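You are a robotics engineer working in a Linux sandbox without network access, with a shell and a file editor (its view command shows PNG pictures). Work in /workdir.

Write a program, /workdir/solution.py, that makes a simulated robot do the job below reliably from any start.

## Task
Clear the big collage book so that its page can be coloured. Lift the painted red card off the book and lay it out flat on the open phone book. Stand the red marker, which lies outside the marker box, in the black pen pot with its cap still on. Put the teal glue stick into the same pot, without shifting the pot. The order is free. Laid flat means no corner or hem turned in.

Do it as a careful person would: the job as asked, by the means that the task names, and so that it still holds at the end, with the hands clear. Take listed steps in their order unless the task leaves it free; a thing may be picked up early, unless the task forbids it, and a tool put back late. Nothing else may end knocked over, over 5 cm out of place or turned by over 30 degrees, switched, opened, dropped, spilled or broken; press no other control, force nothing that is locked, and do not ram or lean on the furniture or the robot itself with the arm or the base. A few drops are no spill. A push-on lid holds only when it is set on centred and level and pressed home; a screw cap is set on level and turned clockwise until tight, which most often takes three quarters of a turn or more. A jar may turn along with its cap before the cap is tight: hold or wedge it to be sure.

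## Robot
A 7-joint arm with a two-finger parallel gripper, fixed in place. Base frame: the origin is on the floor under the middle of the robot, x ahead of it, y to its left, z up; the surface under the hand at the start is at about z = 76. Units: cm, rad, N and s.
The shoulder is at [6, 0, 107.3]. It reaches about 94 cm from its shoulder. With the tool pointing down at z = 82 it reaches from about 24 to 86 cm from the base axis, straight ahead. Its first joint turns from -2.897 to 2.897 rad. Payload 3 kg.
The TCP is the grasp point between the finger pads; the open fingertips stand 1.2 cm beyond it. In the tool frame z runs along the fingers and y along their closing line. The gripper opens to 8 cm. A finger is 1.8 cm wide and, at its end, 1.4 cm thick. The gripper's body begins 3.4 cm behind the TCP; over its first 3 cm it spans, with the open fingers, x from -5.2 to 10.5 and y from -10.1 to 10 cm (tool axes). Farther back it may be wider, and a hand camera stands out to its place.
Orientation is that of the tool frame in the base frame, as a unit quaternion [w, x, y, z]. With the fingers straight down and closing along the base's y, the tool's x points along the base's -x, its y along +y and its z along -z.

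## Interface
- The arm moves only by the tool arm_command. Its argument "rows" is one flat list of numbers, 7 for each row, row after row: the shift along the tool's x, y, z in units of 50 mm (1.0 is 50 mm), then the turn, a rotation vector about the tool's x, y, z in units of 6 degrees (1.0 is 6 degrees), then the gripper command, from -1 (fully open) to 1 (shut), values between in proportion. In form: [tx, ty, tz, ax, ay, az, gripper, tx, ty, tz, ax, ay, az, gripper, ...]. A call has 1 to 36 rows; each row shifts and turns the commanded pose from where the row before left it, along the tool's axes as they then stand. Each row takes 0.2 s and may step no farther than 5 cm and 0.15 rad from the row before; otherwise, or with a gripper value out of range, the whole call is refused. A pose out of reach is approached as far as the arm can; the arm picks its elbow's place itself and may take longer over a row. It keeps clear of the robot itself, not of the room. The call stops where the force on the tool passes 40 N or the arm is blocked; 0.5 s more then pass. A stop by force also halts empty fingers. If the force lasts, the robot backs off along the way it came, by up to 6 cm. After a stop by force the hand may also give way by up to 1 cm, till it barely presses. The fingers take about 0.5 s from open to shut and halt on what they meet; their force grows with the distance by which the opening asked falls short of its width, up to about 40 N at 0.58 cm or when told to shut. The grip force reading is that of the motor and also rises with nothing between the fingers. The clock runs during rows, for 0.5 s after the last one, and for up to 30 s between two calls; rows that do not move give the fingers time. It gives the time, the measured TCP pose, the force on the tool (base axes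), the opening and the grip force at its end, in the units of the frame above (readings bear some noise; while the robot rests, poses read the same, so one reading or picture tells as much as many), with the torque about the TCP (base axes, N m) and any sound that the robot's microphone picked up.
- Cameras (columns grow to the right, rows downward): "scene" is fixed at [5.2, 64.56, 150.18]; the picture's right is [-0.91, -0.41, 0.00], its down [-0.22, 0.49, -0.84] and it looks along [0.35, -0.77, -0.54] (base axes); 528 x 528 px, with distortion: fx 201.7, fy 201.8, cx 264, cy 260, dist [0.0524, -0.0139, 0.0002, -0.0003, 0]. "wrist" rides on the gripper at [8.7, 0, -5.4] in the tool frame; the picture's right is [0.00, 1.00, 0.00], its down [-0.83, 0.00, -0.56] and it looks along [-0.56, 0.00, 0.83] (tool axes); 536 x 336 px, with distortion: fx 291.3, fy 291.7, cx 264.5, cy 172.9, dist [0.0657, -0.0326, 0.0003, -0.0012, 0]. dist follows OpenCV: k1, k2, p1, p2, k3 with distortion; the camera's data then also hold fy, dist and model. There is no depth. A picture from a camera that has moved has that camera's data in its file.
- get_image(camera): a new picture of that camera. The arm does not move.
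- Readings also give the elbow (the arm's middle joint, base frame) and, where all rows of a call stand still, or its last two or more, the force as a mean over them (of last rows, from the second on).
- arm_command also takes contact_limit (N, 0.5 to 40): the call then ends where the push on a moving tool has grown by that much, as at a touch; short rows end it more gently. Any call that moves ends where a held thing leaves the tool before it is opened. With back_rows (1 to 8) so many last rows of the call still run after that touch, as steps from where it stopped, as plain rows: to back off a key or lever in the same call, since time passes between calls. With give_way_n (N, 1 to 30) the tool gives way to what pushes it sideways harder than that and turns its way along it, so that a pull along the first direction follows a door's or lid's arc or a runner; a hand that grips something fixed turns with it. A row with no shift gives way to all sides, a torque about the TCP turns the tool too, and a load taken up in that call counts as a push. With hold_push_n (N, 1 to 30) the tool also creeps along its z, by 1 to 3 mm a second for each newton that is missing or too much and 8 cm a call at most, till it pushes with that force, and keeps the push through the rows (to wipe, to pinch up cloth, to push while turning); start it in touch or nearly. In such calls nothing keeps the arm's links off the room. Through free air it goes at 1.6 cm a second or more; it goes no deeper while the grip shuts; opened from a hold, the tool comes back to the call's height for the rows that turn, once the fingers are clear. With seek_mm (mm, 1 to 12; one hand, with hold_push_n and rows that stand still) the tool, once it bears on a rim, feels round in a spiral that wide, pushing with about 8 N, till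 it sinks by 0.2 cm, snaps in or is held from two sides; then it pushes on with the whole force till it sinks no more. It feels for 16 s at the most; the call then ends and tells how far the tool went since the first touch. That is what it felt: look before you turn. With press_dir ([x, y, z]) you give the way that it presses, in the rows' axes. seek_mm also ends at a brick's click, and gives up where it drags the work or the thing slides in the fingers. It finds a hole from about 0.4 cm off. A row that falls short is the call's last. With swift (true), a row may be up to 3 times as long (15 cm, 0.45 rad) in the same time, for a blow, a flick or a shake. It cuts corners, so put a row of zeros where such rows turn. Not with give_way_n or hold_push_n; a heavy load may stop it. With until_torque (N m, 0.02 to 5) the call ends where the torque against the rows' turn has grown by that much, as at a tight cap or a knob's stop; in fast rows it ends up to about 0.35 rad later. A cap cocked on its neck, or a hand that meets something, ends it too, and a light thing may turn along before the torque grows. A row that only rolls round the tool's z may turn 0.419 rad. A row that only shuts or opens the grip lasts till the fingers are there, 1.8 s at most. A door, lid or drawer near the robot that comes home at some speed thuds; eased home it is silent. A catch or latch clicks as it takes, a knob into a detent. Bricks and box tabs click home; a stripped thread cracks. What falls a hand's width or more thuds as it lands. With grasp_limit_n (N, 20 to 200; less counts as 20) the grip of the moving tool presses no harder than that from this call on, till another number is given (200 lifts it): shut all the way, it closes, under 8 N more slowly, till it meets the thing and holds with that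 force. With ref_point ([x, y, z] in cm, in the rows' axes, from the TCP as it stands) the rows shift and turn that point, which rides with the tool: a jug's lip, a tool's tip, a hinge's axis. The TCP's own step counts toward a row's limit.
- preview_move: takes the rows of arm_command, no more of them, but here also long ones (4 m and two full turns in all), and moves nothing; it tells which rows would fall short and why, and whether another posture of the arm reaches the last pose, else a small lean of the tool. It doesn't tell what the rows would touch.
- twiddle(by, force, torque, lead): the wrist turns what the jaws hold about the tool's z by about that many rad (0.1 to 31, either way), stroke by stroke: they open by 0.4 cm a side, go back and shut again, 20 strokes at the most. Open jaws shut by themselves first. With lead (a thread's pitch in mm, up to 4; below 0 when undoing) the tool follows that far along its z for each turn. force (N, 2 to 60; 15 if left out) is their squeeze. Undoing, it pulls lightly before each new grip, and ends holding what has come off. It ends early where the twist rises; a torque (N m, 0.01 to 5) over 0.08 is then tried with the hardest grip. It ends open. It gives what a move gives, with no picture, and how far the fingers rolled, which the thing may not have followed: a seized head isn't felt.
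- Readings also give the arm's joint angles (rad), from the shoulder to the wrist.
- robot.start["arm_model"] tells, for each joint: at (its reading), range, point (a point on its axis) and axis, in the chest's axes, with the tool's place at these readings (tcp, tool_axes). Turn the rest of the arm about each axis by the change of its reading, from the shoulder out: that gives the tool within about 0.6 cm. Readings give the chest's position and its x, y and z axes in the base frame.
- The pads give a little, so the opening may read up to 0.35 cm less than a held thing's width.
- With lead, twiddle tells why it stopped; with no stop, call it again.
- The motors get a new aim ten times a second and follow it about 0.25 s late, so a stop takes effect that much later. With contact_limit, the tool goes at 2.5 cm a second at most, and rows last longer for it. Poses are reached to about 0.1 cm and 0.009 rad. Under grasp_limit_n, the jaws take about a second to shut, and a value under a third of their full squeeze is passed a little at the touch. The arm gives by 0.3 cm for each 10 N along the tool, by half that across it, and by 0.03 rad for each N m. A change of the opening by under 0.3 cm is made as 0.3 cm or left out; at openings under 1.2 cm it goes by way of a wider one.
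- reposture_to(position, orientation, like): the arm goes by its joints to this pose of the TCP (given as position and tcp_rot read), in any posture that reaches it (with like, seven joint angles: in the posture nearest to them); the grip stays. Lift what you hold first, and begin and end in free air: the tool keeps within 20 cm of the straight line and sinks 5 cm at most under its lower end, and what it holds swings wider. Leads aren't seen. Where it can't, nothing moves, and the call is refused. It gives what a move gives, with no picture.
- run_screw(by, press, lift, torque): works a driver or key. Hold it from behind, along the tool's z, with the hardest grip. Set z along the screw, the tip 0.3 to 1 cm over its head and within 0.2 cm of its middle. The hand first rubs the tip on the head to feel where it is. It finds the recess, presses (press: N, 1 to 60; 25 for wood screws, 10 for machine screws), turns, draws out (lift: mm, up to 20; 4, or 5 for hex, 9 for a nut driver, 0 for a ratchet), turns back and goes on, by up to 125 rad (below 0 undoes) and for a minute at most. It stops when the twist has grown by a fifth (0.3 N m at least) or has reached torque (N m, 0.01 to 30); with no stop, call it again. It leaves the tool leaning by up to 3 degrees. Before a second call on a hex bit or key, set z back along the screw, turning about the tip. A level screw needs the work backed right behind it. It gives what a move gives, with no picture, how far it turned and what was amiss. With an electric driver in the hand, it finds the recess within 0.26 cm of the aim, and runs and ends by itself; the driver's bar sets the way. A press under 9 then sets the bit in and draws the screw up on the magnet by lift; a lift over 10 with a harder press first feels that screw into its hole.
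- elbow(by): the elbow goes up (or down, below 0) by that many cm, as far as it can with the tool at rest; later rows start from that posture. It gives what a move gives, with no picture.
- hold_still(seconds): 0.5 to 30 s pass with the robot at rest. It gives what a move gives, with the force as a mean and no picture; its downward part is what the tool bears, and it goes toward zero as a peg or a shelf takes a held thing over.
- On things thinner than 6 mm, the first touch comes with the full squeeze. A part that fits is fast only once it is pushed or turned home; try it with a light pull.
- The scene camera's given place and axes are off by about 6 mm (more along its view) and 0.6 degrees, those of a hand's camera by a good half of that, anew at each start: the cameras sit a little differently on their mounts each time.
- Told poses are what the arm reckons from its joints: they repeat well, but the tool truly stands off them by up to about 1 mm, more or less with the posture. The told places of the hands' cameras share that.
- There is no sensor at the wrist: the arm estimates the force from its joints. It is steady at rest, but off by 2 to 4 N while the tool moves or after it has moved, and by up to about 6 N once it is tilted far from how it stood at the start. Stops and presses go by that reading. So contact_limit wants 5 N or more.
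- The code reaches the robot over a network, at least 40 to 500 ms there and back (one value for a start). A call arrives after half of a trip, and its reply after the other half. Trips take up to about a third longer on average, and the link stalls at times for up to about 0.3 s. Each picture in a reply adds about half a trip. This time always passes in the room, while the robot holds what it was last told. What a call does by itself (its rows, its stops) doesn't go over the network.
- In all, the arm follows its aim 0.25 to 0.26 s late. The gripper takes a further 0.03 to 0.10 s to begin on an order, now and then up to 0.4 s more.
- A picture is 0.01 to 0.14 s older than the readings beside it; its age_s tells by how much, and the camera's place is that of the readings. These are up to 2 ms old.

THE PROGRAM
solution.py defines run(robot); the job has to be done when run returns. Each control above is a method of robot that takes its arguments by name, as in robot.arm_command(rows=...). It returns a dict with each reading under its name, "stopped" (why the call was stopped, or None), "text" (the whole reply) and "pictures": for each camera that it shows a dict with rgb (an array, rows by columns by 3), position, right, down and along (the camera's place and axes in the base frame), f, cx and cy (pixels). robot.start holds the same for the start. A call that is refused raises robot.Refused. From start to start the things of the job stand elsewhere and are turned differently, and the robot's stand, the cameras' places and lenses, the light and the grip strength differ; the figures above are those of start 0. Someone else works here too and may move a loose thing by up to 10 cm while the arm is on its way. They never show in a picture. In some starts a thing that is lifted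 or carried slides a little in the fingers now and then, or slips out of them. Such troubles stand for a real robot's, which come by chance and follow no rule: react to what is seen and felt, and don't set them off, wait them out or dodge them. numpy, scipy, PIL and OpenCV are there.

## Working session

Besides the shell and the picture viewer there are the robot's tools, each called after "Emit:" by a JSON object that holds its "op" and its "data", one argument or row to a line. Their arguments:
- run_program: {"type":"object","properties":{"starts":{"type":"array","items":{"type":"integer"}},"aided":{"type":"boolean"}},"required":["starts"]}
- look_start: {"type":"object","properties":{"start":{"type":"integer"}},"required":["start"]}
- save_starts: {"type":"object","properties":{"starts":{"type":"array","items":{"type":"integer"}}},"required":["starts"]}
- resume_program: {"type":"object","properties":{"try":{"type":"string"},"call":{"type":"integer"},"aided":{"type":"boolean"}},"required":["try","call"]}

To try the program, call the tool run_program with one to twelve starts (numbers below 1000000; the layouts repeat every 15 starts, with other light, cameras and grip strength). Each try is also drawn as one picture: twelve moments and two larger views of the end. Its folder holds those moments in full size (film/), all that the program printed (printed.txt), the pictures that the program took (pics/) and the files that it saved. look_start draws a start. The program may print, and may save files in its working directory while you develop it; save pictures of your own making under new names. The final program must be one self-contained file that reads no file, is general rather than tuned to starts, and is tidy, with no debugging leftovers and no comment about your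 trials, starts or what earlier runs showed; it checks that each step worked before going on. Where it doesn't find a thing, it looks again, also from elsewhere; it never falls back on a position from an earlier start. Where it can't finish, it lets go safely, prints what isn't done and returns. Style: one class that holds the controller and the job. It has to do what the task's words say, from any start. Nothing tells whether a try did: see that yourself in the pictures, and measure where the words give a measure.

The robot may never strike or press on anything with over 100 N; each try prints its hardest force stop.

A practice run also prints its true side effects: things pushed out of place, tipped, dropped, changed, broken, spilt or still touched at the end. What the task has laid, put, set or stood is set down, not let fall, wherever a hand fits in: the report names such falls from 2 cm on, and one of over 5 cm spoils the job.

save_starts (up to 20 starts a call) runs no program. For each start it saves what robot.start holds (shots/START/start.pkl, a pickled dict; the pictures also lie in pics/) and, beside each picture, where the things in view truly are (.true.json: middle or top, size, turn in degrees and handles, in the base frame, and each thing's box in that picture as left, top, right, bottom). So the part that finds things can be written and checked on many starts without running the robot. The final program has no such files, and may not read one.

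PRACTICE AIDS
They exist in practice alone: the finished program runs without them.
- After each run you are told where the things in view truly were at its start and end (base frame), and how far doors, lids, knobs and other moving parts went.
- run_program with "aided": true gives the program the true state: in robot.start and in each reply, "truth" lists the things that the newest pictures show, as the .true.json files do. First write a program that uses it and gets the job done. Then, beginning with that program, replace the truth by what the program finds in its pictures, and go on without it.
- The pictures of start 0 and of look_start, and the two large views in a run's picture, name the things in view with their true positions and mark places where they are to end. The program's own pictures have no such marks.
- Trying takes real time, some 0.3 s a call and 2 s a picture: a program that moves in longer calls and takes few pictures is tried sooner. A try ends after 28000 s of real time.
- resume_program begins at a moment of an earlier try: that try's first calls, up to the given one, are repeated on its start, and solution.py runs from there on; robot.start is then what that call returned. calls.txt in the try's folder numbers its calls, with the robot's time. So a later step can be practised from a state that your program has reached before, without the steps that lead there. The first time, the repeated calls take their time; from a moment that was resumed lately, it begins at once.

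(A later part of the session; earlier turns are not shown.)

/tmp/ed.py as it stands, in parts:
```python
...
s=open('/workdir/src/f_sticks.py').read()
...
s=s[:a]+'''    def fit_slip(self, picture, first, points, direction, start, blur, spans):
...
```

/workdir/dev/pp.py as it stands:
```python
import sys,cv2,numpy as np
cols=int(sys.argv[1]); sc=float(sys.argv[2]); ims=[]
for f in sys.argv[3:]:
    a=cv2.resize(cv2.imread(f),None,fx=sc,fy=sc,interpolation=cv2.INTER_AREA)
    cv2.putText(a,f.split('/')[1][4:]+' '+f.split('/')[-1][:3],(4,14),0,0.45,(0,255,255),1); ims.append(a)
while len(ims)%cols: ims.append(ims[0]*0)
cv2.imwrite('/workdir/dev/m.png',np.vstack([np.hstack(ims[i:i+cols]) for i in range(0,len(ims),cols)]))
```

Emit:
{"op": "run_program", "data": {
  "starts": [108,109,110,111,112,113,114,115,116,117,118,119]
}}

```text
start 108: the program ran to its end; ended at 353 s after 171 calls; force stops 0; side effects: none; picture: runs/039_start108/film.png
truly, at the start (base frame, cm): painted red card middle [65.0, 33.2, 78.2], its own corners [[57.8, 43.1, 78.1], [58.0, 23.1, 78.1], [72.2, 23.3, 78.1], [72.0, 43.3, 78.1]], 100% lying open; open phone book top [65.1, 9.6, 77.0], turned -90.0 degrees; red marker middle [41.9, 50.0, 76.9], turned -87.0 degrees; pot top [31.1, 18.4, 76.4], turned 54.0 degrees; teal glue stick middle [83.6, 18.8, 77.3], turned 153.0 degrees; pen pot middle [31.1, 18.4, 80.9], turned 54.0 degrees; striped paper tape middle [59.5, -2.7, 76.7], turned -90.0 degrees; rubber brayer middle [59.4, -38.0, 77.2], turned -90.0 degrees
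truly, at the end (base frame, cm): painted red card middle [64.8, 9.3, 77.1], its own corners [[75.0, 16.1, 77.0], [55.0, 16.6, 77.0], [54.7, 2.5, 77.0], [74.6, 1.9, 77.0]], 100% lying open; open phone book top [65.1, 9.6, 77.0], turned -90.0 degrees; red marker middle [29.8, 17.9, 82.4], turned -137.0 degrees; teal glue stick middle [31.5, 18.1, 80.9], turned 118.0 degrees; pen pot middle [31.1, 18.4, 80.9], turned 54.0 degrees; top page of the phone book middle [65.1, 9.6, 77.0], its own corners [[51.4, 19.1, 77.0], [51.1, 0.4, 77.0], [78.8, 0.1, 77.0], [79.1, 18.7, 77.0]], 100% lying open; old phone book middle [65.5, 10.5, 77.0], turned -90.0 degrees; quilt page of the glue book middle [65.6, 33.7, 78.1], turned to -0.0 degrees (shut 0.0, open 180.0); second page of the glue book middle [65.6, 33.7, 78.0], turned to -0.0 degrees (shut 0.0, open 180.0); third page of the glue book middle [65.6, 33.7, 77.9], turned to -0.0 degrees (shut 0.0, open 180.0); green cutting mat middle [69.8, 30.0, 76.1], turned -90.0 degrees; striped paper tape middle [59.5, -2.7, 76.7], turned -90.0 degrees; big glue book middle [66.2, 33.7, 77.1], turned -90.0 degrees; cap of the red marker middle [29.8, 15.4, 86.9], turned -137.0 degrees; tuck flap of the marker box middle [61.0, 41.2, 78.8], turned to 94.0 degrees (shut 0.0, open 90.0); knob of the teal glue stick middle [31.5, 18.1, 84.6], turned to 180.0 degrees (shut 0.0, open 720.0)
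truly, parts that move: quilt page of the glue book turns from 0 (shut) to 180 (open) degrees: -0 at the start, -0 to -0 on the way, -0 at the end; second page of the glue book turns from 0 (shut) to 180 (open) degrees: -0 at the start, -0 to -0 on the way, -0 at the end; third page of the glue book turns from 0 (shut) to 180 (open) degrees: -0 at the start, -0 to -0 on the way, -0 at the end; tuck flap of the marker box turns from 0 (shut) to 90 (open) degrees: 94 at the start, 94 to 94 on the way, 94 at the end; lid of the marker box turns from 0 (shut) to 180 (open) degrees: 74 at the start, 74 to 74.1 on the way, 74.1 at the end; knob of the teal glue stick turns from 0 (shut) to 720 (open) degrees: 180 at the start, 180 to 180 on the way, 180 at the end; knob of the plum glue stick turns from 0 (shut) to 720 (open) degrees: 180 at the start, 180 to 180 on the way, 180 at the end

start 109: the program ran to its end; ended at 260 s after 133 calls; force stops 0; side effects: none; picture: runs/039_start109/film.png
truly, at the start (base frame, cm): painted red card middle [65.0, 48.2, 78.2], its own corners [[57.8, 58.1, 78.1], [58.0, 38.1, 78.1], [72.2, 38.3, 78.1], [72.0, 58.3, 78.1]], 100% lying open; open phone book top [65.1, 24.6, 77.0], turned -90.0 degrees; red marker middle [41.9, 65.0, 76.9], turned -87.0 degrees; pot top [28.1, 29.7, 76.4], turned 25.0 degrees; teal glue stick middle [83.6, 33.8, 77.3], turned 153.0 degrees; pen pot middle [28.1, 29.7, 80.9], turned 25.0 degrees; cap of the green marker middle [52.6, 60.9, 79.0], turned -179.0 degrees; cap of the blue marker middle [54.4, 61.0, 79.0], turned 0.0 degrees; cap of the orange marker middle [56.2, 61.0, 79.0], turned 1.0 degrees; tuck flap of the marker box middle [61.0, 56.2, 78.8], turned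 to 94.0 degrees (shut 0.0, open 90.0); quilt page of the glue book middle [65.7, 48.7, 78.1], turned to -0.0 degrees (shut 0.0, open 180.0); second page of the glue book middle [65.7, 48.7, 78.0], turned to -0.0 degrees (shut 0.0, open 180.0); third page of the glue book middle [65.7, 48.7, 77.9], turned to -0.0 degrees (shut 0.0, open 180.0); old phone book middle [65.5, 25.5, 77.0], turned -90.0 degrees; cap of the purple marker middle [58.2, 61.0, 79.0], turned -179.0 degrees; top page of the phone book middle [65.1, 24.6, 77.0], its own corners [[51.4, 34.1, 77.0], [51.1, 15.4, 77.0], [78.8, 15.1, 77.0], [79.1, 33.7, 77.0]], 100% lying open
truly, at the end (base frame, cm): painted red card middle [64.7, 24.1, 77.1], its own corners [[74.9, 31.0, 77.0], [54.9, 31.4, 77.0], [54.6, 17.2, 77.0], [74.6, 16.8, 77.0]], 100% lying open; open phone book top [65.1, 24.6, 77.0], turned -90.0 degrees; red marker middle [28.1, 31.7, 82.7], turned 148.0 degrees; pot top [28.1, 29.7, 76.4], turned 25.0 degrees; pen pot middle [28.1, 29.7, 80.9], turned 25.0 degrees; top page of the phone book middle [65.1, 24.6, 77.0], its own corners [[51.4, 34.1, 77.0], [51.1, 15.4, 77.0], [78.8, 15.1, 77.0], [79.1, 33.7, 77.0]], 100% lying open; old phone book middle [65.5, 25.5, 77.0], turned -90.0 degrees; striped paper tape middle [59.5, 12.3, 76.7], turned -90.0 degrees; quilt page of the glue book middle [65.6, 48.7, 78.1], turned to -0.0 degrees (shut 0.0, open 180.0); second page of the glue book middle [65.6, 48.7, 78.0], turned to -0.0 degrees (shut 0.0, open 180.0); third page of the glue book middle [65.6, 48.7, 77.9], turned to -0.0 degrees (shut 0.0, open 180.0); green cutting mat middle [69.8, 45.0, 76.1], turned -90.0 degrees; big glue book middle [66.2, 48.7, 77.1], turned -90.0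 degrees; blue paper tape middle [76.0, 8.0, 76.7], turned -90.0 degrees; tuck flap of the marker box middle [61.0, 56.2, 78.8], turned to 94.0 degrees (shut 0.0, open 90.0); cap of the red marker middle [26.3, 32.6, 87.4], turned 148.0 degrees
truly, parts that move: tuck flap of the marker box turns from 0 (shut) to 90 (open) degrees: 94 at the start, 94 to 94 on the way, 94 at the end; quilt page of the glue book turns from 0 (shut) to 180 (open) degrees: -0 at the start, -0 to -0 on the way, -0 at the end; second page of the glue book turns from 0 (shut) to 180 (open) degrees: -0 at the start, -0 to -0 on the way, -0 at the end; third page of the glue book turns from 0 (shut) to 180 (open) degrees: -0 at the start, -0 to -0 on the way, -0 at the end; lid of the marker box turns from 0 (shut) to 180 (open) degrees: 74 at the start, 74 to 74.1 on the way, 74.1 at the end; knob of the teal glue stick turns from 0 (shut) to 720 (open) degrees: 180 at the start, 180 to 180 on the way, 180 at the end; knob of the plum glue stick turns from 0 (shut) to 720 (open) degrees: 180 at the start, 180 to 180 on the way, 180 at the end

start 110: the program ran to its end; ended at 349 s after 199 calls; force stops 0; side effects: none; picture: runs/039_start110/film.png
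truly, at the start (base frame, cm): painted red card middle [65.0, 38.2, 78.2], its own corners [[57.9, 48.1, 78.1], [58.0, 28.1, 78.1], [72.2, 28.3, 78.1], [72.0, 48.2, 78.1]], 100% lying open; open phone book top [65.1, 14.6, 77.0], turned -90.0 degrees; red marker middle [42.0, 55.0, 76.9], turned -87.0 degrees; teal glue stick middle [83.6, 23.8, 77.3], turned 153.0 degrees; pen pot middle [36.9, 39.6, 80.9], turned -145.0 degrees; striped paper tape middle [59.5, 2.3, 76.7], turned -90.0 degrees
truly, at the end (base frame, cm): painted red card middle [65.1, 14.3, 77.1], its own corners [[74.8, 21.7, 77.0], [54.8, 21.0, 77.0], [55.3, 6.9, 77.0], [75.3, 7.5, 77.0]], 100% lying open; open phone book top [65.1, 14.6, 77.0], turned -90.0 degrees; red marker middle [35.6, 39.1, 82.5], turned -156.0 degrees; teal glue stick middle [37.3, 38.9, 80.9], turned 107.0 degrees; pen pot middle [36.9, 39.6, 80.9], turned -145.0 degrees; top page of the phone book middle [65.1, 14.6, 77.0], its own corners [[51.4, 24.0, 77.0], [51.1, 5.4, 77.0], [78.8, 5.1, 77.0], [79.1, 23.7, 77.0]], 100% lying open; old phone book middle [65.5, 15.5, 77.0], turned -90.0 degrees; striped paper tape middle [59.5, 2.3, 76.7], turned -90.0 degrees; quilt page of the glue book middle [65.6, 38.7, 78.1], turned to -0.0 degrees (shut 0.0, open 180.0); second page of the glue book middle [65.6, 38.7, 78.0], turned to -0.0 degrees (shut 0.0, open 180.0); third page of the glue book middle [65.6, 38.7, 77.9], turned to -0.0 degrees (shut 0.0, open 180.0); green cutting mat middle [69.8, 35.0, 76.1], turned -90.0 degrees; big glue book middle [66.3, 38.7, 77.1], turned -90.0 degrees; cap of the red marker middle [34.8, 37.0, 87.1], turned -156.0 degrees; knob of the teal glue stick middle [37.3, 38.9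, 84.6], turned to 183.7 degrees (shut 0.0, open 720.0); tuck flap of the marker box middle [61.0, 46.2, 78.8], turned to 94.0 degrees (shut 0.0, open 90.0)
truly, parts that move: quilt page of the glue book turns from 0 (shut) to 180 (open) degrees: -0 at the start, -0 to -0 on the way, -0 at the end; second page of the glue book turns from 0 (shut) to 180 (open) degrees: -0 at the start, -0 to -0 on the way, -0 at the end; third page of the glue book turns from 0 (shut) to 180 (open) degrees: -0 at the start, -0 to -0 on the way, -0 at the end; tuck flap of the marker box turns from 0 (shut) to 90 (open) degrees: 94 at the start, 94 to 94 on the way, 94 at the end; lid of the marker box turns from 0 (shut) to 180 (open) degrees: 74 at the start, 74 to 74.1 on the way, 74.1 at the end; knob of the teal glue stick turns from 0 (shut) to 720 (open) degrees: 180 at the start, 180 to 183.9 on the way, 183.7 at the end; knob of the plum glue stick turns from 0 (shut) to 720 (open) degrees: 180 at the start, 180 to 180 on the way, 180 at the end

start 111: the program ran to its end; ended at 274 s after 137 calls; force stops 0; side effects: none; picture: runs/039_start111/film.png
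truly, at the start (base frame, cm): painted red card middle [65.0, 38.2, 78.2], its own corners [[57.8, 48.1, 78.1], [58.0, 28.1, 78.1], [72.2, 28.3, 78.1], [72.0, 48.3, 78.1]], 100% lying open; open phone book top [65.1, 14.6, 77.0], turned -90.0 degrees; red marker middle [41.9, 55.0, 76.9], turned -87.0 degrees; pot top [35.4, 17.7, 76.4], turned 119.0 degrees; teal glue stick middle [83.6, 23.8, 77.3], turned 153.0 degrees; pen pot middle [35.4, 17.7, 80.9], turned 119.0 degrees; old phone book middle [65.5, 15.5, 77.0], turned -90.0 degrees; top page of the phone book middle [65.1, 14.6, 77.0], its own corners [[51.4, 24.1, 77.0], [51.1, 5.4, 77.0], [78.8, 5.1, 77.0], [79.1, 23.7, 77.0]], 100% lying open; quilt page of the glue book middle [65.7, 38.7, 78.1], turned to -0.0 degrees (shut 0.0, open 180.0); second page of the glue book middle [65.7, 38.7, 78.0], turned to -0.0 degrees (shut 0.0, open 180.0); third page of the glue book middle [65.7, 38.7, 77.9], turned to -0.0 degrees (shut 0.0, open 180.0); big glue book middle [66.3, 38.7, 77.1], turned -90.0 degrees; tuck flap of the marker box middle [61.0, 46.2, 78.8], turned to 94.0 degrees (shut 0.0, open 90.0); cap of the green marker middle [52.6, 50.9, 79.0], turned -179.0 degrees; cap of the blue marker middle [54.4, 51.0, 79.0], turned 0.0 degrees; cap of the orange marker middle [56.2, 51.0, 79.0], turned 1.0 degrees
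truly, at the end (base frame, cm): painted red card middle [65.0, 13.9, 77.1], its own corners [[75.1, 20.9, 77.0], [55.1, 21.1, 77.0], [55.0, 7.0, 77.0], [74.9, 6.8, 77.0]], 100% lying open; open phone book top [65.1, 14.6, 77.0], turned -90.0 degrees; red marker middle [37.0, 18.7, 82.9], turned -127.0 degrees; pot top [35.4, 17.7, 76.4], turned 119.0 degrees; teal glue stick middle [34.5, 18.1, 80.9], turned 123.0 degrees; pen pot middle [35.4, 17.7, 80.9], turned 119.0 degrees; top page of the phone book middle [65.1, 14.6, 77.0], its own corners [[51.4, 24.1, 77.0], [51.1, 5.4, 77.0], [78.8, 5.1, 77.0], [79.1, 23.7, 77.0]], 100% lying open; old phone book middle [65.5, 15.5, 77.0], turned -90.0 degrees; cap of the red marker middle [37.0, 18.7, 88.0], turned -127.0 degrees; striped paper tape middle [59.5, 2.3, 76.7], turned -90.0 degrees; quilt page of the glue book middle [65.7, 38.7, 78.1], turned to -0.0 degrees (shut 0.0, open 180.0); second page of the glue book middle [65.7, 38.7, 78.0], turned to -0.0 degrees (shut 0.0, open 180.0); third page of the glue book middle [65.7, 38.7, 77.9], turned to -0.0 degrees (shut 0.0, open 180.0); green cutting mat middle [69.8, 35.0, 76.1], turned -90.0 degrees; big glue book middle [66.3, 38.7, 77.1], turned -90.0 degrees; tuck flap of the marker box middle [61.0, 46.2, 78.8], turned to 94.0 degrees (shut 0.0, open 90.0)
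truly, parts that move: quilt page of the glue book turns from 0 (shut) to 180 (open) degrees: -0 at the start, -0 to -0 on the way, -0 at the end; second page of the glue book turns from 0 (shut) to 180 (open) degrees: -0 at the start, -0 to -0 on the way, -0 at the end; third page of the glue book turns from 0 (shut) to 180 (open) degrees: -0 at the start, -0 to -0 on the way, -0 at the end; tuck flap of the marker box turns from 0 (shut) to 90 (open) degrees: 94 at the start, 94 to 94 on the way, 94 at the end; lid of the marker box turns from 0 (shut) to 180 (open) degrees: 74 at the start, 74 to 74.1 on the way, 74.1 at the end; knob of the teal glue stick turns from 0 (shut) to 720 (open) degrees: 180 at the start, 180 to 180 on the way, 180 at the end; knob of the plum glue stick turns from 0 (shut) to 720 (open) degrees: 180 at the start, 180 to 180 on the way, 180 at the end

start 112: the program ran to its end; ended at 238 s after 133 calls; force stops 0; side effects: none; picture: runs/039_start112/film.png
truly, at the start (base frame, cm): painted red card middle [65.0, 38.2, 78.2], its own corners [[57.8, 48.1, 78.1], [58.0, 28.1, 78.1], [72.2, 28.3, 78.1], [72.0, 48.3, 78.1]], 100% lying open; open phone book top [65.1, 14.6, 77.0], turned -90.0 degrees; red marker middle [41.9, 55.0, 76.9], turned -87.0 degrees; pot top [38.2, 45.7, 76.4], turned 68.0 degrees; teal glue stick middle [83.6, 23.8, 77.3], turned 153.0 degrees; pen pot middle [38.2, 45.7, 80.9], turned 68.0 degrees
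truly, at the end (base frame, cm): painted red card middle [64.9, 14.0, 77.1], its own corners [[75.0, 20.9, 77.0], [55.0, 21.3, 77.0], [54.7, 7.1, 77.0], [74.7, 6.8, 77.0]], 100% lying open; open phone book top [65.1, 14.6, 77.0], turned -90.0 degrees; pot top [38.2, 45.7, 76.4], turned 68.0 degrees; teal glue stick middle [37.6, 46.1, 80.7], turned 106.0 degrees; pen pot middle [38.2, 45.7, 80.9], turned 68.0 degrees; top page of the phone book middle [65.1, 14.6, 77.0], its own corners [[51.4, 24.1, 77.0], [51.1, 5.4, 77.0], [78.8, 5.1, 77.0], [79.1, 23.7, 77.0]], 100% lying open; old phone book middle [65.5, 15.5, 77.0], turned -90.0 degrees; striped paper tape middle [59.5, 2.3, 76.7], turned -90.0 degrees; quilt page of the glue book middle [65.6, 38.7, 78.1], turned to -0.0 degrees (shut 0.0, open 180.0); second page of the glue book middle [65.6, 38.7, 78.0], turned to -0.0 degrees (shut 0.0, open 180.0); third page of the glue book middle [65.6, 38.7, 77.9], turned to -0.0 degrees (shut 0.0, open 180.0); green cutting mat middle [69.8, 35.0, 76.1], turned -90.0 degrees; big glue book middle [66.3, 38.7, 77.1], turned -90.0 degrees; blue paper tape middle [76.0, -2.0, 76.7], turned -90.0 degrees; tuck flap of the marker box middle [61.0, 46.2, 78.8], turned to 94.0 degrees (shut 0.0, open 90.0); lid of the marker box middle [61.0, 47.9, 78.4], turned to 74.1 degrees (shut 0.0, open 180.0)
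truly, parts that move: quilt page of the glue book turns from 0 (shut) to 180 (open) degrees: -0 at the start, -0 to -0 on the way, -0 at the end; second page of the glue book turns from 0 (shut) to 180 (open) degrees: -0 at the start, -0 to -0 on the way, -0 at the end; third page of the glue book turns from 0 (shut) to 180 (open) degrees: -0 at the start, -0 to -0 on the way, -0 at the end; tuck flap of the marker box turns from 0 (shut) to 90 (open) degrees: 94 at the start, 94 to 94 on the way, 94 at the end; lid of the marker box turns from 0 (shut) to 180 (open) degrees: 74 at the start, 74 to 74.1 on the way, 74.1 at the end; knob of the teal glue stick turns from 0 (shut) to 720 (open) degrees: 180 at the start, 180 to 180 on the way, 180 at the end; knob of the plum glue stick turns from 0 (shut) to 720 (open) degrees: 180 at the start, 180 to 180 on the way, 180 at the end

start 113: the program ran to its end; ended at 271 s after 133 calls; force stops 0; side effects: none; picture: runs/039_start113/film.png
truly, at the start (base frame, cm): painted red card middle [65.0, 38.2, 78.2], its own corners [[57.8, 48.1, 78.1], [58.0, 28.1, 78.1], [72.2, 28.3, 78.1], [72.0, 48.3, 78.1]], 100% lying open; open phone book top [65.1, 14.6, 77.0], turned -90.0 degrees; red marker middle [41.9, 55.0, 76.9], turned -87.0 degrees; pot top [41.1, 17.2, 76.4], turned -61.0 degrees; teal glue stick middle [83.6, 23.8, 77.3], turned 153.0 degrees; pen pot middle [41.1, 17.2, 80.9], turned -61.0 degrees; striped paper tape middle [59.5, 2.3, 76.7], turned -90.0 degrees; top page of the phone book middle [65.1, 14.6, 77.0], its own corners [[51.4, 24.1, 77.0], [51.1, 5.4, 77.0], [78.8, 5.1, 77.0], [79.1, 23.7, 77.0]], 100% lying open; old phone book middle [65.5, 15.5, 77.0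], turned -90.0 degrees; torn snippet of cream paper middle [66.9, 7.6, 77.0], its own corners [[66.2, 8.4, 77.0], [66.0, 7.3, 77.0], [67.6, 6.9, 77.0], [67.9, 8.0, 77.0]], 100% lying open
truly, at the end (base frame, cm): painted red card middle [65.1, 14.4, 77.1], its own corners [[75.1, 21.4, 77.0], [55.1, 21.5, 77.0], [55.0, 7.4, 77.0], [75.0, 7.2, 77.0]], 100% lying open; open phone book top [65.1, 14.6, 77.0], turned -90.0 degrees; red marker middle [42.8, 18.7, 82.8], turned 98.0 degrees; pot top [41.1, 17.2, 76.4], turned -61.0 degrees; teal glue stick middle [41.1, 18.0, 80.8], turned 77.0 degrees; pen pot middle [41.1, 17.2, 80.9], turned -61.0 degrees; cap of the red marker middle [42.3, 20.3, 87.6], turned 98.0 degrees; top page of the phone book middle [65.1, 14.6, 77.0], its own corners [[51.4, 24.1, 77.0], [51.1, 5.4, 77.0], [78.8, 5.1, 77.0], [79.1, 23.7, 77.0]], 100% lying open; old phone book middle [65.5, 15.5, 77.0], turned -90.0 degrees; knob of the teal glue stick middle [41.0, 19.7, 84.1], turned to 180.0 degrees (shut 0.0, open 720.0); torn snippet of cream paper middle [66.9, 7.6, 77.0], its own corners [[66.2, 8.4, 77.0], [66.0, 7.3, 77.0], [67.6, 6.9, 77.0], [67.9, 8.0, 77.0]], 100% lying open; quilt page of the glue book middle [65.6, 38.7, 78.1], turned to -0.0 degrees (shut 0.0, open 180.0); striped paper tape middle [59.5, 2.3, 76.7], turned -90.0 degrees; second page of the glue book middle [65.6, 38.7, 78.0], turned to -0.0 degrees (shut 0.0, open 180.0); third page of the glue book middle [65.6, 38.7, 77.9], turned to -0.0 degrees (shut 0.0, open 180.0); green cutting mat middle [69.8, 35.0, 76.1], turned -90.0 degrees
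truly, parts that move: quilt page of the glue book turns from 0 (shut) to 180 (open) degrees: -0 at the start, -0 to -0 on the way, -0 at the end; second page of the glue book turns from 0 (shut) to 180 (open) degrees: -0 at the start, -0 to -0 on the way, -0 at the end; third page of the glue book turns from 0 (shut) to 180 (open) degrees: -0 at the start, -0 to -0 on the way, -0 at the end; tuck flap of the marker box turns from 0 (shut) to 90 (open) degrees: 94 at the start, 94 to 94 on the way, 94 at the end; lid of the marker box turns from 0 (shut) to 180 (open) degrees: 74 at the start, 74 to 74.1 on the way, 74.1 at the end; knob of the teal glue stick turns from 0 (shut) to 720 (open) degrees: 180 at the start, 180 to 180 on the way, 180 at the end; knob of the plum glue stick turns from 0 (shut) to 720 (open) degrees: 180 at the start, 180 to 180 on the way, 180 at the end

start 114: the program ran to its end; ended at 241 s after 135 calls; force stops 0; side effects: none; picture: runs/039_start114/film.png
truly, at the start (base frame, cm): painted red card middle [65.0, 38.2, 78.2], its own corners [[57.8, 48.1, 78.1], [58.0, 28.1, 78.1], [72.2, 28.3, 78.1], [72.0, 48.3, 78.1]], 100% lying open; open phone book top [65.1, 14.6, 77.0], turned -90.0 degrees; red marker middle [41.9, 55.0, 76.9], turned -87.0 degrees; pot top [41.1, 26.5, 76.4], turned -83.0 degrees; teal glue stick middle [83.6, 23.8, 77.3], turned 153.0 degrees; pen pot middle [41.1, 26.5, 80.9], turned -83.0 degrees; striped paper tape middle [59.5, 2.3, 76.7], turned -90.0 degrees; torn snippet of cream paper middle [66.9, 7.6, 77.0], its own corners [[66.2, 8.4, 77.0], [66.0, 7.3, 77.0], [67.6, 6.9, 77.0], [67.9, 8.0, 77.0]], 100% lying open; top page of the phone book middle [65.1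, 14.6, 77.0], its own corners [[51.4, 24.1, 77.0], [51.1, 5.4, 77.0], [78.8, 5.1, 77.0], [79.1, 23.7, 77.0]], 100% lying open; old phone book middle [65.5, 15.5, 77.0], turned -90.0 degrees; blue paper tape middle [76.0, -2.0, 76.7], turned -90.0 degrees
truly, at the end (base frame, cm): painted red card middle [64.6, 14.2, 77.1], its own corners [[75.2, 20.3, 77.0], [55.3, 22.1, 77.0], [54.0, 8.0, 77.0], [73.9, 6.2, 77.0]], 100% lying open; open phone book top [65.1, 14.6, 77.0], turned -90.0 degrees; red marker middle [43.4, 26.4, 82.9], turned 113.0 degrees; pot top [41.1, 26.5, 76.4], turned -83.0 degrees; teal glue stick middle [40.8, 27.2, 80.8], turned 93.0 degrees; pen pot middle [41.1, 26.5, 80.9], turned -83.0 degrees; cap of the red marker middle [43.4, 26.4, 88.0], turned 113.0 degrees; top page of the phone book middle [65.1, 14.6, 77.0], its own corners [[51.4, 24.1, 77.0], [51.1, 5.4, 77.0], [78.8, 5.1, 77.0], [79.1, 23.7, 77.0]], 100% lying open; old phone book middle [65.5, 15.5, 77.0], turned -90.0 degrees; striped paper tape middle [59.5, 2.3, 76.7], turned -90.0 degrees; quilt page of the glue book middle [65.6, 38.7, 78.1], turned to -0.0 degrees (shut 0.0, open 180.0); second page of the glue book middle [65.6, 38.7, 78.0], turned to -0.0 degrees (shut 0.0, open 180.0); third page of the glue book middle [65.6, 38.7, 77.9], turned to -0.0 degrees (shut 0.0, open 180.0); green cutting mat middle [69.8, 35.0, 76.1], turned -90.0 degrees; big glue book middle [66.2, 38.7, 77.1], turned -90.0 degrees; cap of the teal glue stick middle [41.3, 25.8, 77.9], turned 93.0 degrees
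truly, parts that move: quilt page of the glue book turns from 0 (shut) to 180 (open) degrees: -0 at the start, -0 to -0 on the way, -0 at the end; second page of the glue book turns from 0 (shut) to 180 (open) degrees: -0 at the start, -0 to -0 on the way, -0 at the end; third page of the glue book turns from 0 (shut) to 180 (open) degrees: -0 at the start, -0 to -0 on the way, -0 at the end; tuck flap of the marker box turns from 0 (shut) to 90 (open) degrees: 94 at the start, 94 to 94 on the way, 94 at the end; lid of the marker box turns from 0 (shut) to 180 (open) degrees: 74 at the start, 74 to 74.1 on the way, 74.1 at the end; knob of the teal glue stick turns from 0 (shut) to 720 (open) degrees: 180 at the start, 180 to 180 on the way, 180 at the end; knob of the plum glue stick turns from 0 (shut) to 720 (open) degrees: 180 at the start, 180 to 180 on the way, 180 at the end

start 115: the program ran to its end; ended at 242 s after 137 calls; force stops 0; side effects: none; picture: runs/039_start115/film.png
truly, at the start (base frame, cm): painted red card middle [65.0, 38.2, 78.2], its own corners [[57.8, 48.1, 78.1], [58.0, 28.1, 78.1], [72.2, 28.3, 78.1], [72.0, 48.3, 78.1]], 100% lying open; open phone book top [65.1, 14.6, 77.0], turned -90.0 degrees; red marker middle [41.9, 55.0, 76.9], turned -87.0 degrees; teal glue stick middle [83.6, 23.8, 77.3], turned 153.0 degrees; pen pot middle [35.3, 18.2, 80.9], turned 5.0 degrees; striped paper tape middle [59.5, 2.3, 76.7], turned -90.0 degrees
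truly, at the end (base frame, cm): painted red card middle [65.0, 14.4, 77.1], its own corners [[75.1, 21.3, 77.0], [55.1, 21.6, 77.0], [54.9, 7.4, 77.0], [74.9, 7.1, 77.0]], 100% lying open; open phone book top [65.1, 14.6, 77.0], turned -90.0 degrees; red marker middle [34.3, 17.2, 82.9], turned 83.0 degrees; pot top [35.3, 18.2, 76.4], turned 5.0 degrees; teal glue stick middle [34.8, 18.8, 80.8], turned 123.0 degrees; pen pot middle [35.3, 18.2, 80.9], turned 5.0 degrees; top page of the phone book middle [65.1, 14.6, 77.0], its own corners [[51.4, 24.1, 77.0], [51.1, 5.4, 77.0], [78.8, 5.1, 77.0], [79.1, 23.7, 77.0]], 100% lying open; old phone book middle [65.5, 15.5, 77.0], turned -90.0 degrees; cap of the red marker middle [34.2, 17.7, 88.0], turned 83.0 degrees; quilt page of the glue book middle [65.6, 38.7, 78.1], turned to -0.0 degrees (shut 0.0, open 180.0); second page of the glue book middle [65.6, 38.7, 78.0], turned to -0.0 degrees (shut 0.0, open 180.0); third page of the glue book middle [65.6, 38.7, 77.9], turned to -0.0 degrees (shut 0.0, open 180.0); striped paper tape middle [59.5, 2.3, 76.7], turned -90.0 degrees; green cutting mat middle [69.8, 35.0, 76.1], turned -90.0 degrees; big glue book middle [66.2, 38.7, 77.1], turned -90.0 degrees; knob of the teal glue stick middle [33.6, 20.0, 84.1], turned to 180.0 degrees (shut 0.0, open 720.0)
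truly, parts that move: quilt page of the glue book turns from 0 (shut) to 180 (open) degrees: -0 at the start, -0 to -0 on the way, -0 at the end; second page of the glue book turns from 0 (shut) to 180 (open) degrees: -0 at the start, -0 to -0 on the way, -0 at the end; third page of the glue book turns from 0 (shut) to 180 (open) degrees: -0 at the start, -0 to -0 on the way, -0 at the end; tuck flap of the marker box turns from 0 (shut) to 90 (open) degrees: 94 at the start, 94 to 94 on the way, 94 at the end; lid of the marker box turns from 0 (shut) to 180 (open) degrees: 74 at the start, 74 to 74.1 on the way, 74.1 at the end; knob of the teal glue stick turns from 0 (shut) to 720 (open) degrees: 180 at the start, 180 to 180 on the way, 180 at the end; knob of the plum glue stick turns from 0 (shut) to 720 (open) degrees: 180 at the start, 180 to 180 on the way, 180 at the end

start 116: the program ran to its end; ended at 257 s after 135 calls; force stops 0; side effects: none; picture: runs/039_start116/film.png
truly, at the start (base frame, cm): painted red card middle [65.0, 38.2, 78.2], its own corners [[57.9, 48.1, 78.1], [58.0, 28.1, 78.1], [72.2, 28.3, 78.1], [72.0, 48.2, 78.1]], 100% lying open; open phone book top [65.1, 14.6, 77.0], turned -90.0 degrees; red marker middle [42.0, 55.0, 76.9], turned -87.0 degrees; pot top [39.7, 47.5, 76.4], turned -80.0 degrees; teal glue stick middle [83.6, 23.8, 77.3], turned 153.0 degrees; pen pot middle [39.7, 47.5, 80.9], turned -80.0 degrees
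truly, at the end (base frame, cm): painted red card middle [65.0, 14.2, 77.1], its own corners [[75.2, 21.0, 77.0], [55.2, 21.5, 77.0], [54.9, 7.3, 77.0], [74.9, 6.9, 77.0]], 100% lying open; open phone book top [65.1, 14.6, 77.0], turned -90.0 degrees; red marker middle [40.5, 48.9, 82.6], turned 73.0 degrees; pot top [39.7, 47.5, 76.4], turned -80.0 degrees; teal glue stick middle [40.2, 46.9, 80.9], turned 109.0 degrees; pen pot middle [39.7, 47.5, 80.9], turned -80.0 degrees; top page of the phone book middle [65.1, 14.6, 77.0], its own corners [[51.4, 24.0, 77.0], [51.1, 5.4, 77.0], [78.8, 5.1, 77.0], [79.1, 23.7, 77.0]], 100% lying open; old phone book middle [65.5, 15.5, 77.0], turned -90.0 degrees; striped paper tape middle [59.5, 2.3, 76.7], turned -90.0 degrees; quilt page of the glue book middle [65.7, 38.7, 78.1], turned to -0.0 degrees (shut 0.0, open 180.0); second page of the glue book middle [65.7, 38.7, 78.0], turned to -0.0 degrees (shut 0.0, open 180.0); third page of the glue book middle [65.7, 38.7, 77.9], turned to -0.0 degrees (shut 0.0, open 180.0); green cutting mat middle [69.8, 35.0, 76.1], turned -90.0 degrees; big glue book middle [66.3, 38.7, 77.1], turned -90.0 degrees; tuck flap of the marker box middle [61.0, 46.2, 78.8], turned to 94.0 degrees (shut 0.0, open 90.0); blue paper tape middle [76.0, -2.0, 76.7], turned -90.0 degrees
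truly, parts that move: quilt page of the glue book turns from 0 (shut) to 180 (open) degrees: -0 at the start, -0 to -0 on the way, -0 at the end; second page of the glue book turns from 0 (shut) to 180 (open) degrees: -0 at the start, -0 to -0 on the way, -0 at the end; third page of the glue book turns from 0 (shut) to 180 (open) degrees: -0 at the start, -0 to -0 on the way, -0 at the end; tuck flap of the marker box turns from 0 (shut) to 90 (open) degrees: 94 at the start, 94 to 94 on the way, 94 at the end; lid of the marker box turns from 0 (shut) to 180 (open) degrees: 74 at the start, 74 to 74.1 on the way, 74.1 at the end; knob of the teal glue stick turns from 0 (shut) to 720 (open) degrees: 180 at the start, 180 to 180 on the way, 180 at the end; knob of the plum glue stick turns from 0 (shut) to 720 (open) degrees: 180 at the start, 180 to 180 on the way, 180 at the end

start 117: the program ran to its end; ended at 245 s after 133 calls; force stops 0; side effects: none; picture: runs/039_start117/film.png
truly, at the start (base frame, cm): painted red card middle [70.0, 33.2, 78.2], its own corners [[62.9, 43.1, 78.1], [63.0, 23.1, 78.1], [77.2, 23.3, 78.1], [77.0, 43.2, 78.1]], 100% lying open; open phone book top [70.1, 9.6, 77.0], turned -90.0 degrees; red marker middle [47.0, 50.0, 76.9], turned -87.0 degrees; pot top [45.8, 15.8, 76.4], turned 27.0 degrees; teal glue stick middle [88.6, 18.8, 77.3], turned 153.0 degrees; pen pot middle [45.8, 15.8, 80.9], turned 27.0 degrees
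truly, at the end (base frame, cm): painted red card middle [69.6, 9.2, 77.1], its own corners [[79.7, 16.2, 77.0], [59.7, 16.4, 77.0], [59.5, 2.3, 77.0], [79.5, 2.0, 77.0]], 100% lying open; open phone book top [70.1, 9.6, 77.0], turned -90.0 degrees; red marker middle [47.7, 15.4, 82.9], turned 98.0 degrees; teal glue stick middle [45.5, 16.8, 80.9], turned 75.0 degrees; pen pot middle [45.8, 15.8, 80.9], turned 27.0 degrees; cap of the red marker middle [47.7, 15.4, 88.0], turned 98.0 degrees; knob of the teal glue stick middle [45.5, 18.3, 84.3], turned to 180.0 degrees (shut 0.0, open 720.0); top page of the phone book middle [70.1, 9.5, 77.0], its own corners [[56.4, 19.0, 77.0], [56.1, 0.4, 77.0], [83.8, 0.0, 77.0], [84.1, 18.7, 77.0]], 100% lying open; old phone book middle [70.5, 10.5, 77.0], turned -90.0 degrees; striped paper tape middle [64.5, -2.7, 76.7], turned -90.0 degrees; cap of the teal glue stick middle [45.6, 15.4, 77.9], turned 75.0 degrees; quilt page of the glue book middle [70.7, 33.7, 78.1], turned to -0.0 degrees (shut 0.0, open 180.0); second page of the glue book middle [70.7, 33.7, 78.0], turned to -0.0 degrees (shut 0.0, open 180.0); third page of the glue book middle [70.7, 33.7, 77.9], turned to -0.0 degrees (shut 0.0, open 180.0); green cutting mat middle [74.8, 30.0, 76.1], turned -90.0 degrees; big glue book middle [71.3, 33.7, 77.1], turned -90.0 degrees
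truly, parts that move: tuck flap of the marker box turns from 0 (shut) to 90 (open) degrees: 94 at the start, 94 to 94 on the way, 94 at the end; quilt page of the glue book turns from 0 (shut) to 180 (open) degrees: -0 at the start, -0 to -0 on the way, -0 at the end; second page of the glue book turns from 0 (shut) to 180 (open) degrees: -0 at the start, -0 to -0 on the way, -0 at the end; third page of the glue book turns from 0 (shut) to 180 (open) degrees: -0 at the start, -0 to -0 on the way, -0 at the end; lid of the marker box turns from 0 (shut) to 180 (open) degrees: 74 at the start, 74 to 74.1 on the way, 74.1 at the end; knob of the teal glue stick turns from 0 (shut) to 720 (open) degrees: 180 at the start, 180 to 180 on the way, 180 at the end; knob of the plum glue stick turns from 0 (shut) to 720 (open) degrees: 180 at the start, 180 to 180 on the way, 180 at the end

start 118: the program ran to its end; ended at 299 s after 139 calls; force stops 0; side effects: none; picture: runs/039_start118/film.png
truly, at the start (base frame, cm): painted red card middle [65.0, 38.2, 78.2], its own corners [[57.8, 48.1, 78.1], [58.0, 28.1, 78.1], [72.2, 28.3, 78.1], [72.0, 48.3, 78.1]], 100% lying open; open phone book top [65.1, 14.6, 77.0], turned -90.0 degrees; red marker middle [41.9, 55.0, 76.9], turned -87.0 degrees; teal glue stick middle [83.6, 23.8, 77.3], turned 153.0 degrees; pen pot middle [30.3, 19.2, 80.9], turned 54.0 degrees
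truly, at the end (base frame, cm): painted red card middle [65.2, 13.9, 77.1], its own corners [[75.2, 21.0, 77.0], [55.2, 21.0, 77.0], [55.2, 6.9, 77.0], [75.1, 6.8, 77.0]], 100% lying open; open phone book top [65.1, 14.6, 77.0], turned -90.0 degrees; red marker middle [30.6, 17.1, 82.9], turned 113.0 degrees; pot top [30.3, 19.2, 76.4], turned 54.0 degrees; teal glue stick middle [29.6, 19.3, 80.8], turned 151.0 degrees; pen pot middle [30.3, 19.2, 80.9], turned 54.0 degrees; top page of the phone book middle [65.1, 14.6, 77.0], its own corners [[51.4, 24.1, 77.0], [51.1, 5.4, 77.0], [78.8, 5.1, 77.0], [79.1, 23.7, 77.0]], 100% lying open; old phone book middle [65.5, 15.5, 77.0], turned -90.0 degrees; striped paper tape middle [59.5, 2.3, 76.7], turned -90.0 degrees; quilt page of the glue book middle [65.6, 38.6, 78.1], turned to -0.0 degrees (shut 0.0, open 180.0); second page of the glue book middle [65.6, 38.6, 78.0], turned to -0.0 degrees (shut 0.0, open 180.0); third page of the glue book middle [65.6, 38.6, 77.9], turned to -0.0 degrees (shut 0.0, open 180.0); green cutting mat middle [69.8, 35.0, 76.1], turned -90.0 degrees; big glue book middle [66.2, 38.7, 77.1], turned -90.0 degrees; cap of the red marker middle [30.6, 17.1, 88.0], turned 113.0 degrees; blue paper tape middle [76.0, -2.0, 76.7], turned -90.0 degrees
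truly, parts that move: quilt page of the glue book turns from 0 (shut) to 180 (open) degrees: -0 at the start, -0 to -0 on the way, -0 at the end; second page of the glue book turns from 0 (shut) to 180 (open) degrees: -0 at the start, -0 to -0 on the way, -0 at the end; third page of the glue book turns from 0 (shut) to 180 (open) degrees: -0 at the start, -0 to -0 on the way, -0 at the end; tuck flap of the marker box turns from 0 (shut) to 90 (open) degrees: 94 at the start, 94 to 94 on the way, 94 at the end; lid of the marker box turns from 0 (shut) to 180 (open) degrees: 74 at the start, 74 to 74.1 on the way, 74.1 at the end; knob of the teal glue stick turns from 0 (shut) to 720 (open) degrees: 180 at the start, 180 to 180.2 on the way, 180.2 at the end; knob of the plum glue stick turns from 0 (shut) to 720 (open) degrees: 180 at the start, 180 to 180 on the way, 180 at the end

start 119: the program ran to its end; ended at 275 s after 133 calls; force stops 0; side effects: none; picture: runs/039_start119/film.png
truly, at the start (base frame, cm): painted red card middle [65.0, 43.2, 78.2], its own corners [[57.8, 53.1, 78.1], [58.0, 33.1, 78.1], [72.2, 33.3, 78.1], [72.0, 53.3, 78.1]], 100% lying open; open phone book top [65.1, 19.6, 77.0], turned -90.0 degrees; red marker middle [41.9, 60.0, 76.9], turned -87.0 degrees; pot top [39.7, 27.4, 76.4], turned -144.0 degrees; teal glue stick middle [83.6, 28.8, 77.3], turned 153.0 degrees; pen pot middle [39.7, 27.4, 80.9], turned -144.0 degrees
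truly, at the end (base frame, cm): painted red card middle [64.9, 19.1, 77.1], its own corners [[74.9, 26.1, 77.0], [55.0, 26.3, 77.0], [54.8, 12.2, 77.0], [74.8, 11.9, 77.0]], 100% lying open; open phone book top [65.1, 19.6, 77.0], turned -90.0 degrees; red marker middle [40.9, 28.6, 82.8], turned 134.0 degrees; pot top [39.7, 27.4, 76.4], turned -144.0 degrees; teal glue stick middle [39.4, 28.3, 80.9], turned 92.0 degrees; pen pot middle [39.7, 27.4, 80.9], turned -144.0 degrees; cap of the red marker middle [39.5, 29.5, 87.6], turned 134.0 degrees; top page of the phone book middle [65.1, 19.6, 77.0], its own corners [[51.4, 29.1, 77.0], [51.1, 10.4, 77.0], [78.8, 10.1, 77.0], [79.1, 28.7, 77.0]], 100% lying open; old phone book middle [65.5, 20.5, 77.0], turned -90.0 degrees; knob of the teal glue stick middle [38.9, 29.7, 84.2], turned to 180.0 degrees (shut 0.0, open 720.0); striped paper tape middle [59.5, 7.3, 76.7], turned -90.0 degrees; quilt page of the glue book middle [65.6, 43.7, 78.1], turned to -0.0 degrees (shut 0.0, open 180.0); second page of the glue book middle [65.6, 43.7, 78.0], turned to -0.0 degrees (shut 0.0, open 180.0); third page of the glue book middle [65.6, 43.7, 77.9], turned to -0.0 degrees (shut 0.0, open 180.0); green cutting mat middle [69.8, 40.0, 76.1], turned -90.0 degrees; big glue book middle [66.3, 43.7, 77.1], turned -90.0 degrees
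truly, parts that move: quilt page of the glue book turns from 0 (shut) to 180 (open) degrees: -0 at the start, -0 to -0 on the way, -0 at the end; second page of the glue book turns from 0 (shut) to 180 (open) degrees: -0 at the start, -0 to -0 on the way, -0 at the end; third page of the glue book turns from 0 (shut) to 180 (open) degrees: -0 at the start, -0 to -0 on the way, -0 at the end; tuck flap of the marker box turns from 0 (shut) to 90 (open) degrees: 94 at the start, 94 to 94 on the way, 94 at the end; lid of the marker box turns from 0 (shut) to 180 (open) degrees: 74 at the start, 74 to 74.1 on the way, 74.1 at the end; knob of the teal glue stick turns from 0 (shut) to 720 (open) degrees: 180 at the start, 180 to 180 on the way, 180 at the end; knob of the plum glue stick turns from 0 (shut) to 720 (open) degrees: 180 at the start, 180 to 180 on the way, 180 at the end
```

```bash
cd /workdir; for d in runs/039_*; do echo "$d pics $(ls $d/pics/*wrist.png | wc -l) printed: [$(cat $d/printed.txt)]"; done; python3 - <<'EOF'
import glob,cv2,numpy as np
ims=[]
for d in sorted(glob.glob('runs/039_*')):
    f=sorted(glob.glob(d+'/pics/*wrist.png'))[-1]
    a=cv2.imread(f)[20:220,0:260]; a=np.uint8(255*(a/255.)**0.7); a=cv2.resize(a,None,fx=1.15,fy=1.15).copy()
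    cv2.putText(a,d[-3:],(4,14),0,0.5,(0,255,255),1); ims.append(a)
cv2.imwrite('dev/m.png',np.vstack([np.hstack(ims[i:i+4]) for i in (0,4,8)]))
EOF
```

```text
runs/039_start108 pics 41 printed: []
runs/039_start109 pics 33 printed: []
runs/039_start110 pics 50 printed: []
runs/039_start111 pics 33 printed: []
runs/039_start112 pics 33 printed: []
runs/039_start113 pics 33 printed: []
runs/039_start114 pics 33 printed: []
runs/039_start115 pics 33 printed: []
runs/039_start116 pics 34 printed: []
runs/039_start117 pics 33 printed: []
runs/039_start118 pics 33 printed: []
runs/039_start119 pics 33 printed: []
```

View /workdir/dev/m.png

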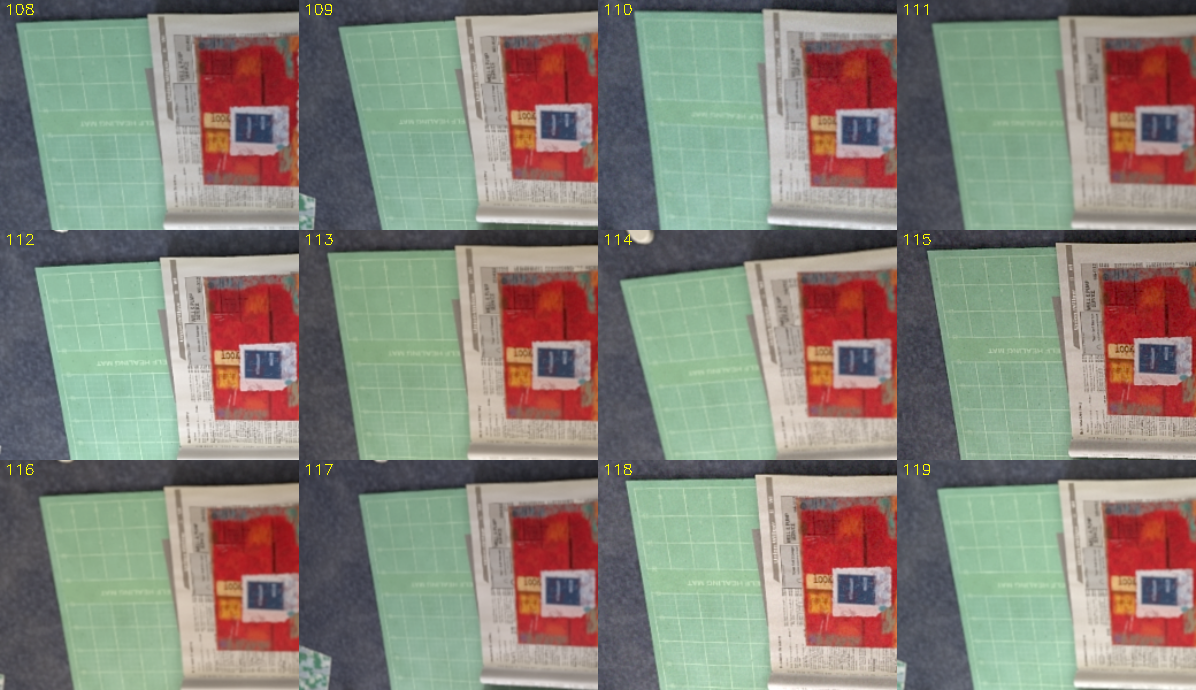

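```bash
cd /workdir; python3 - <<'EOF'
import glob,cv2,numpy as np
ims=[]
for d in sorted(glob.glob('runs/039_*')):
    f=sorted(glob.glob(d+'/pics/*wrist.png'))[-2]
    a=cv2.imread(f)[30:210,0:220]; a=np.uint8(255*(a/255.)**0.7); a=cv2.resize(a,None,fx=1.35,fy=1.35).copy()
    cv2.putText(a,d[-3:],(4,14),0,0.5,(0,255,255),1); ims.append(a)
cv2.imwrite('dev/s.png',np.vstack([np.hstack(ims[i:i+4]) for i in (0,4,8)]))
EOF
python3 dev/pp.py 6 0.42 $(ls runs/039_start110/pics/*wrist.png | tail -36); cp dev/m.png dev/w.png;  python3 dev/pp.py 6 0.42 $(ls runs/039_start108/pics/*wrist.png | tail -30)
```

```text
(no output)
```

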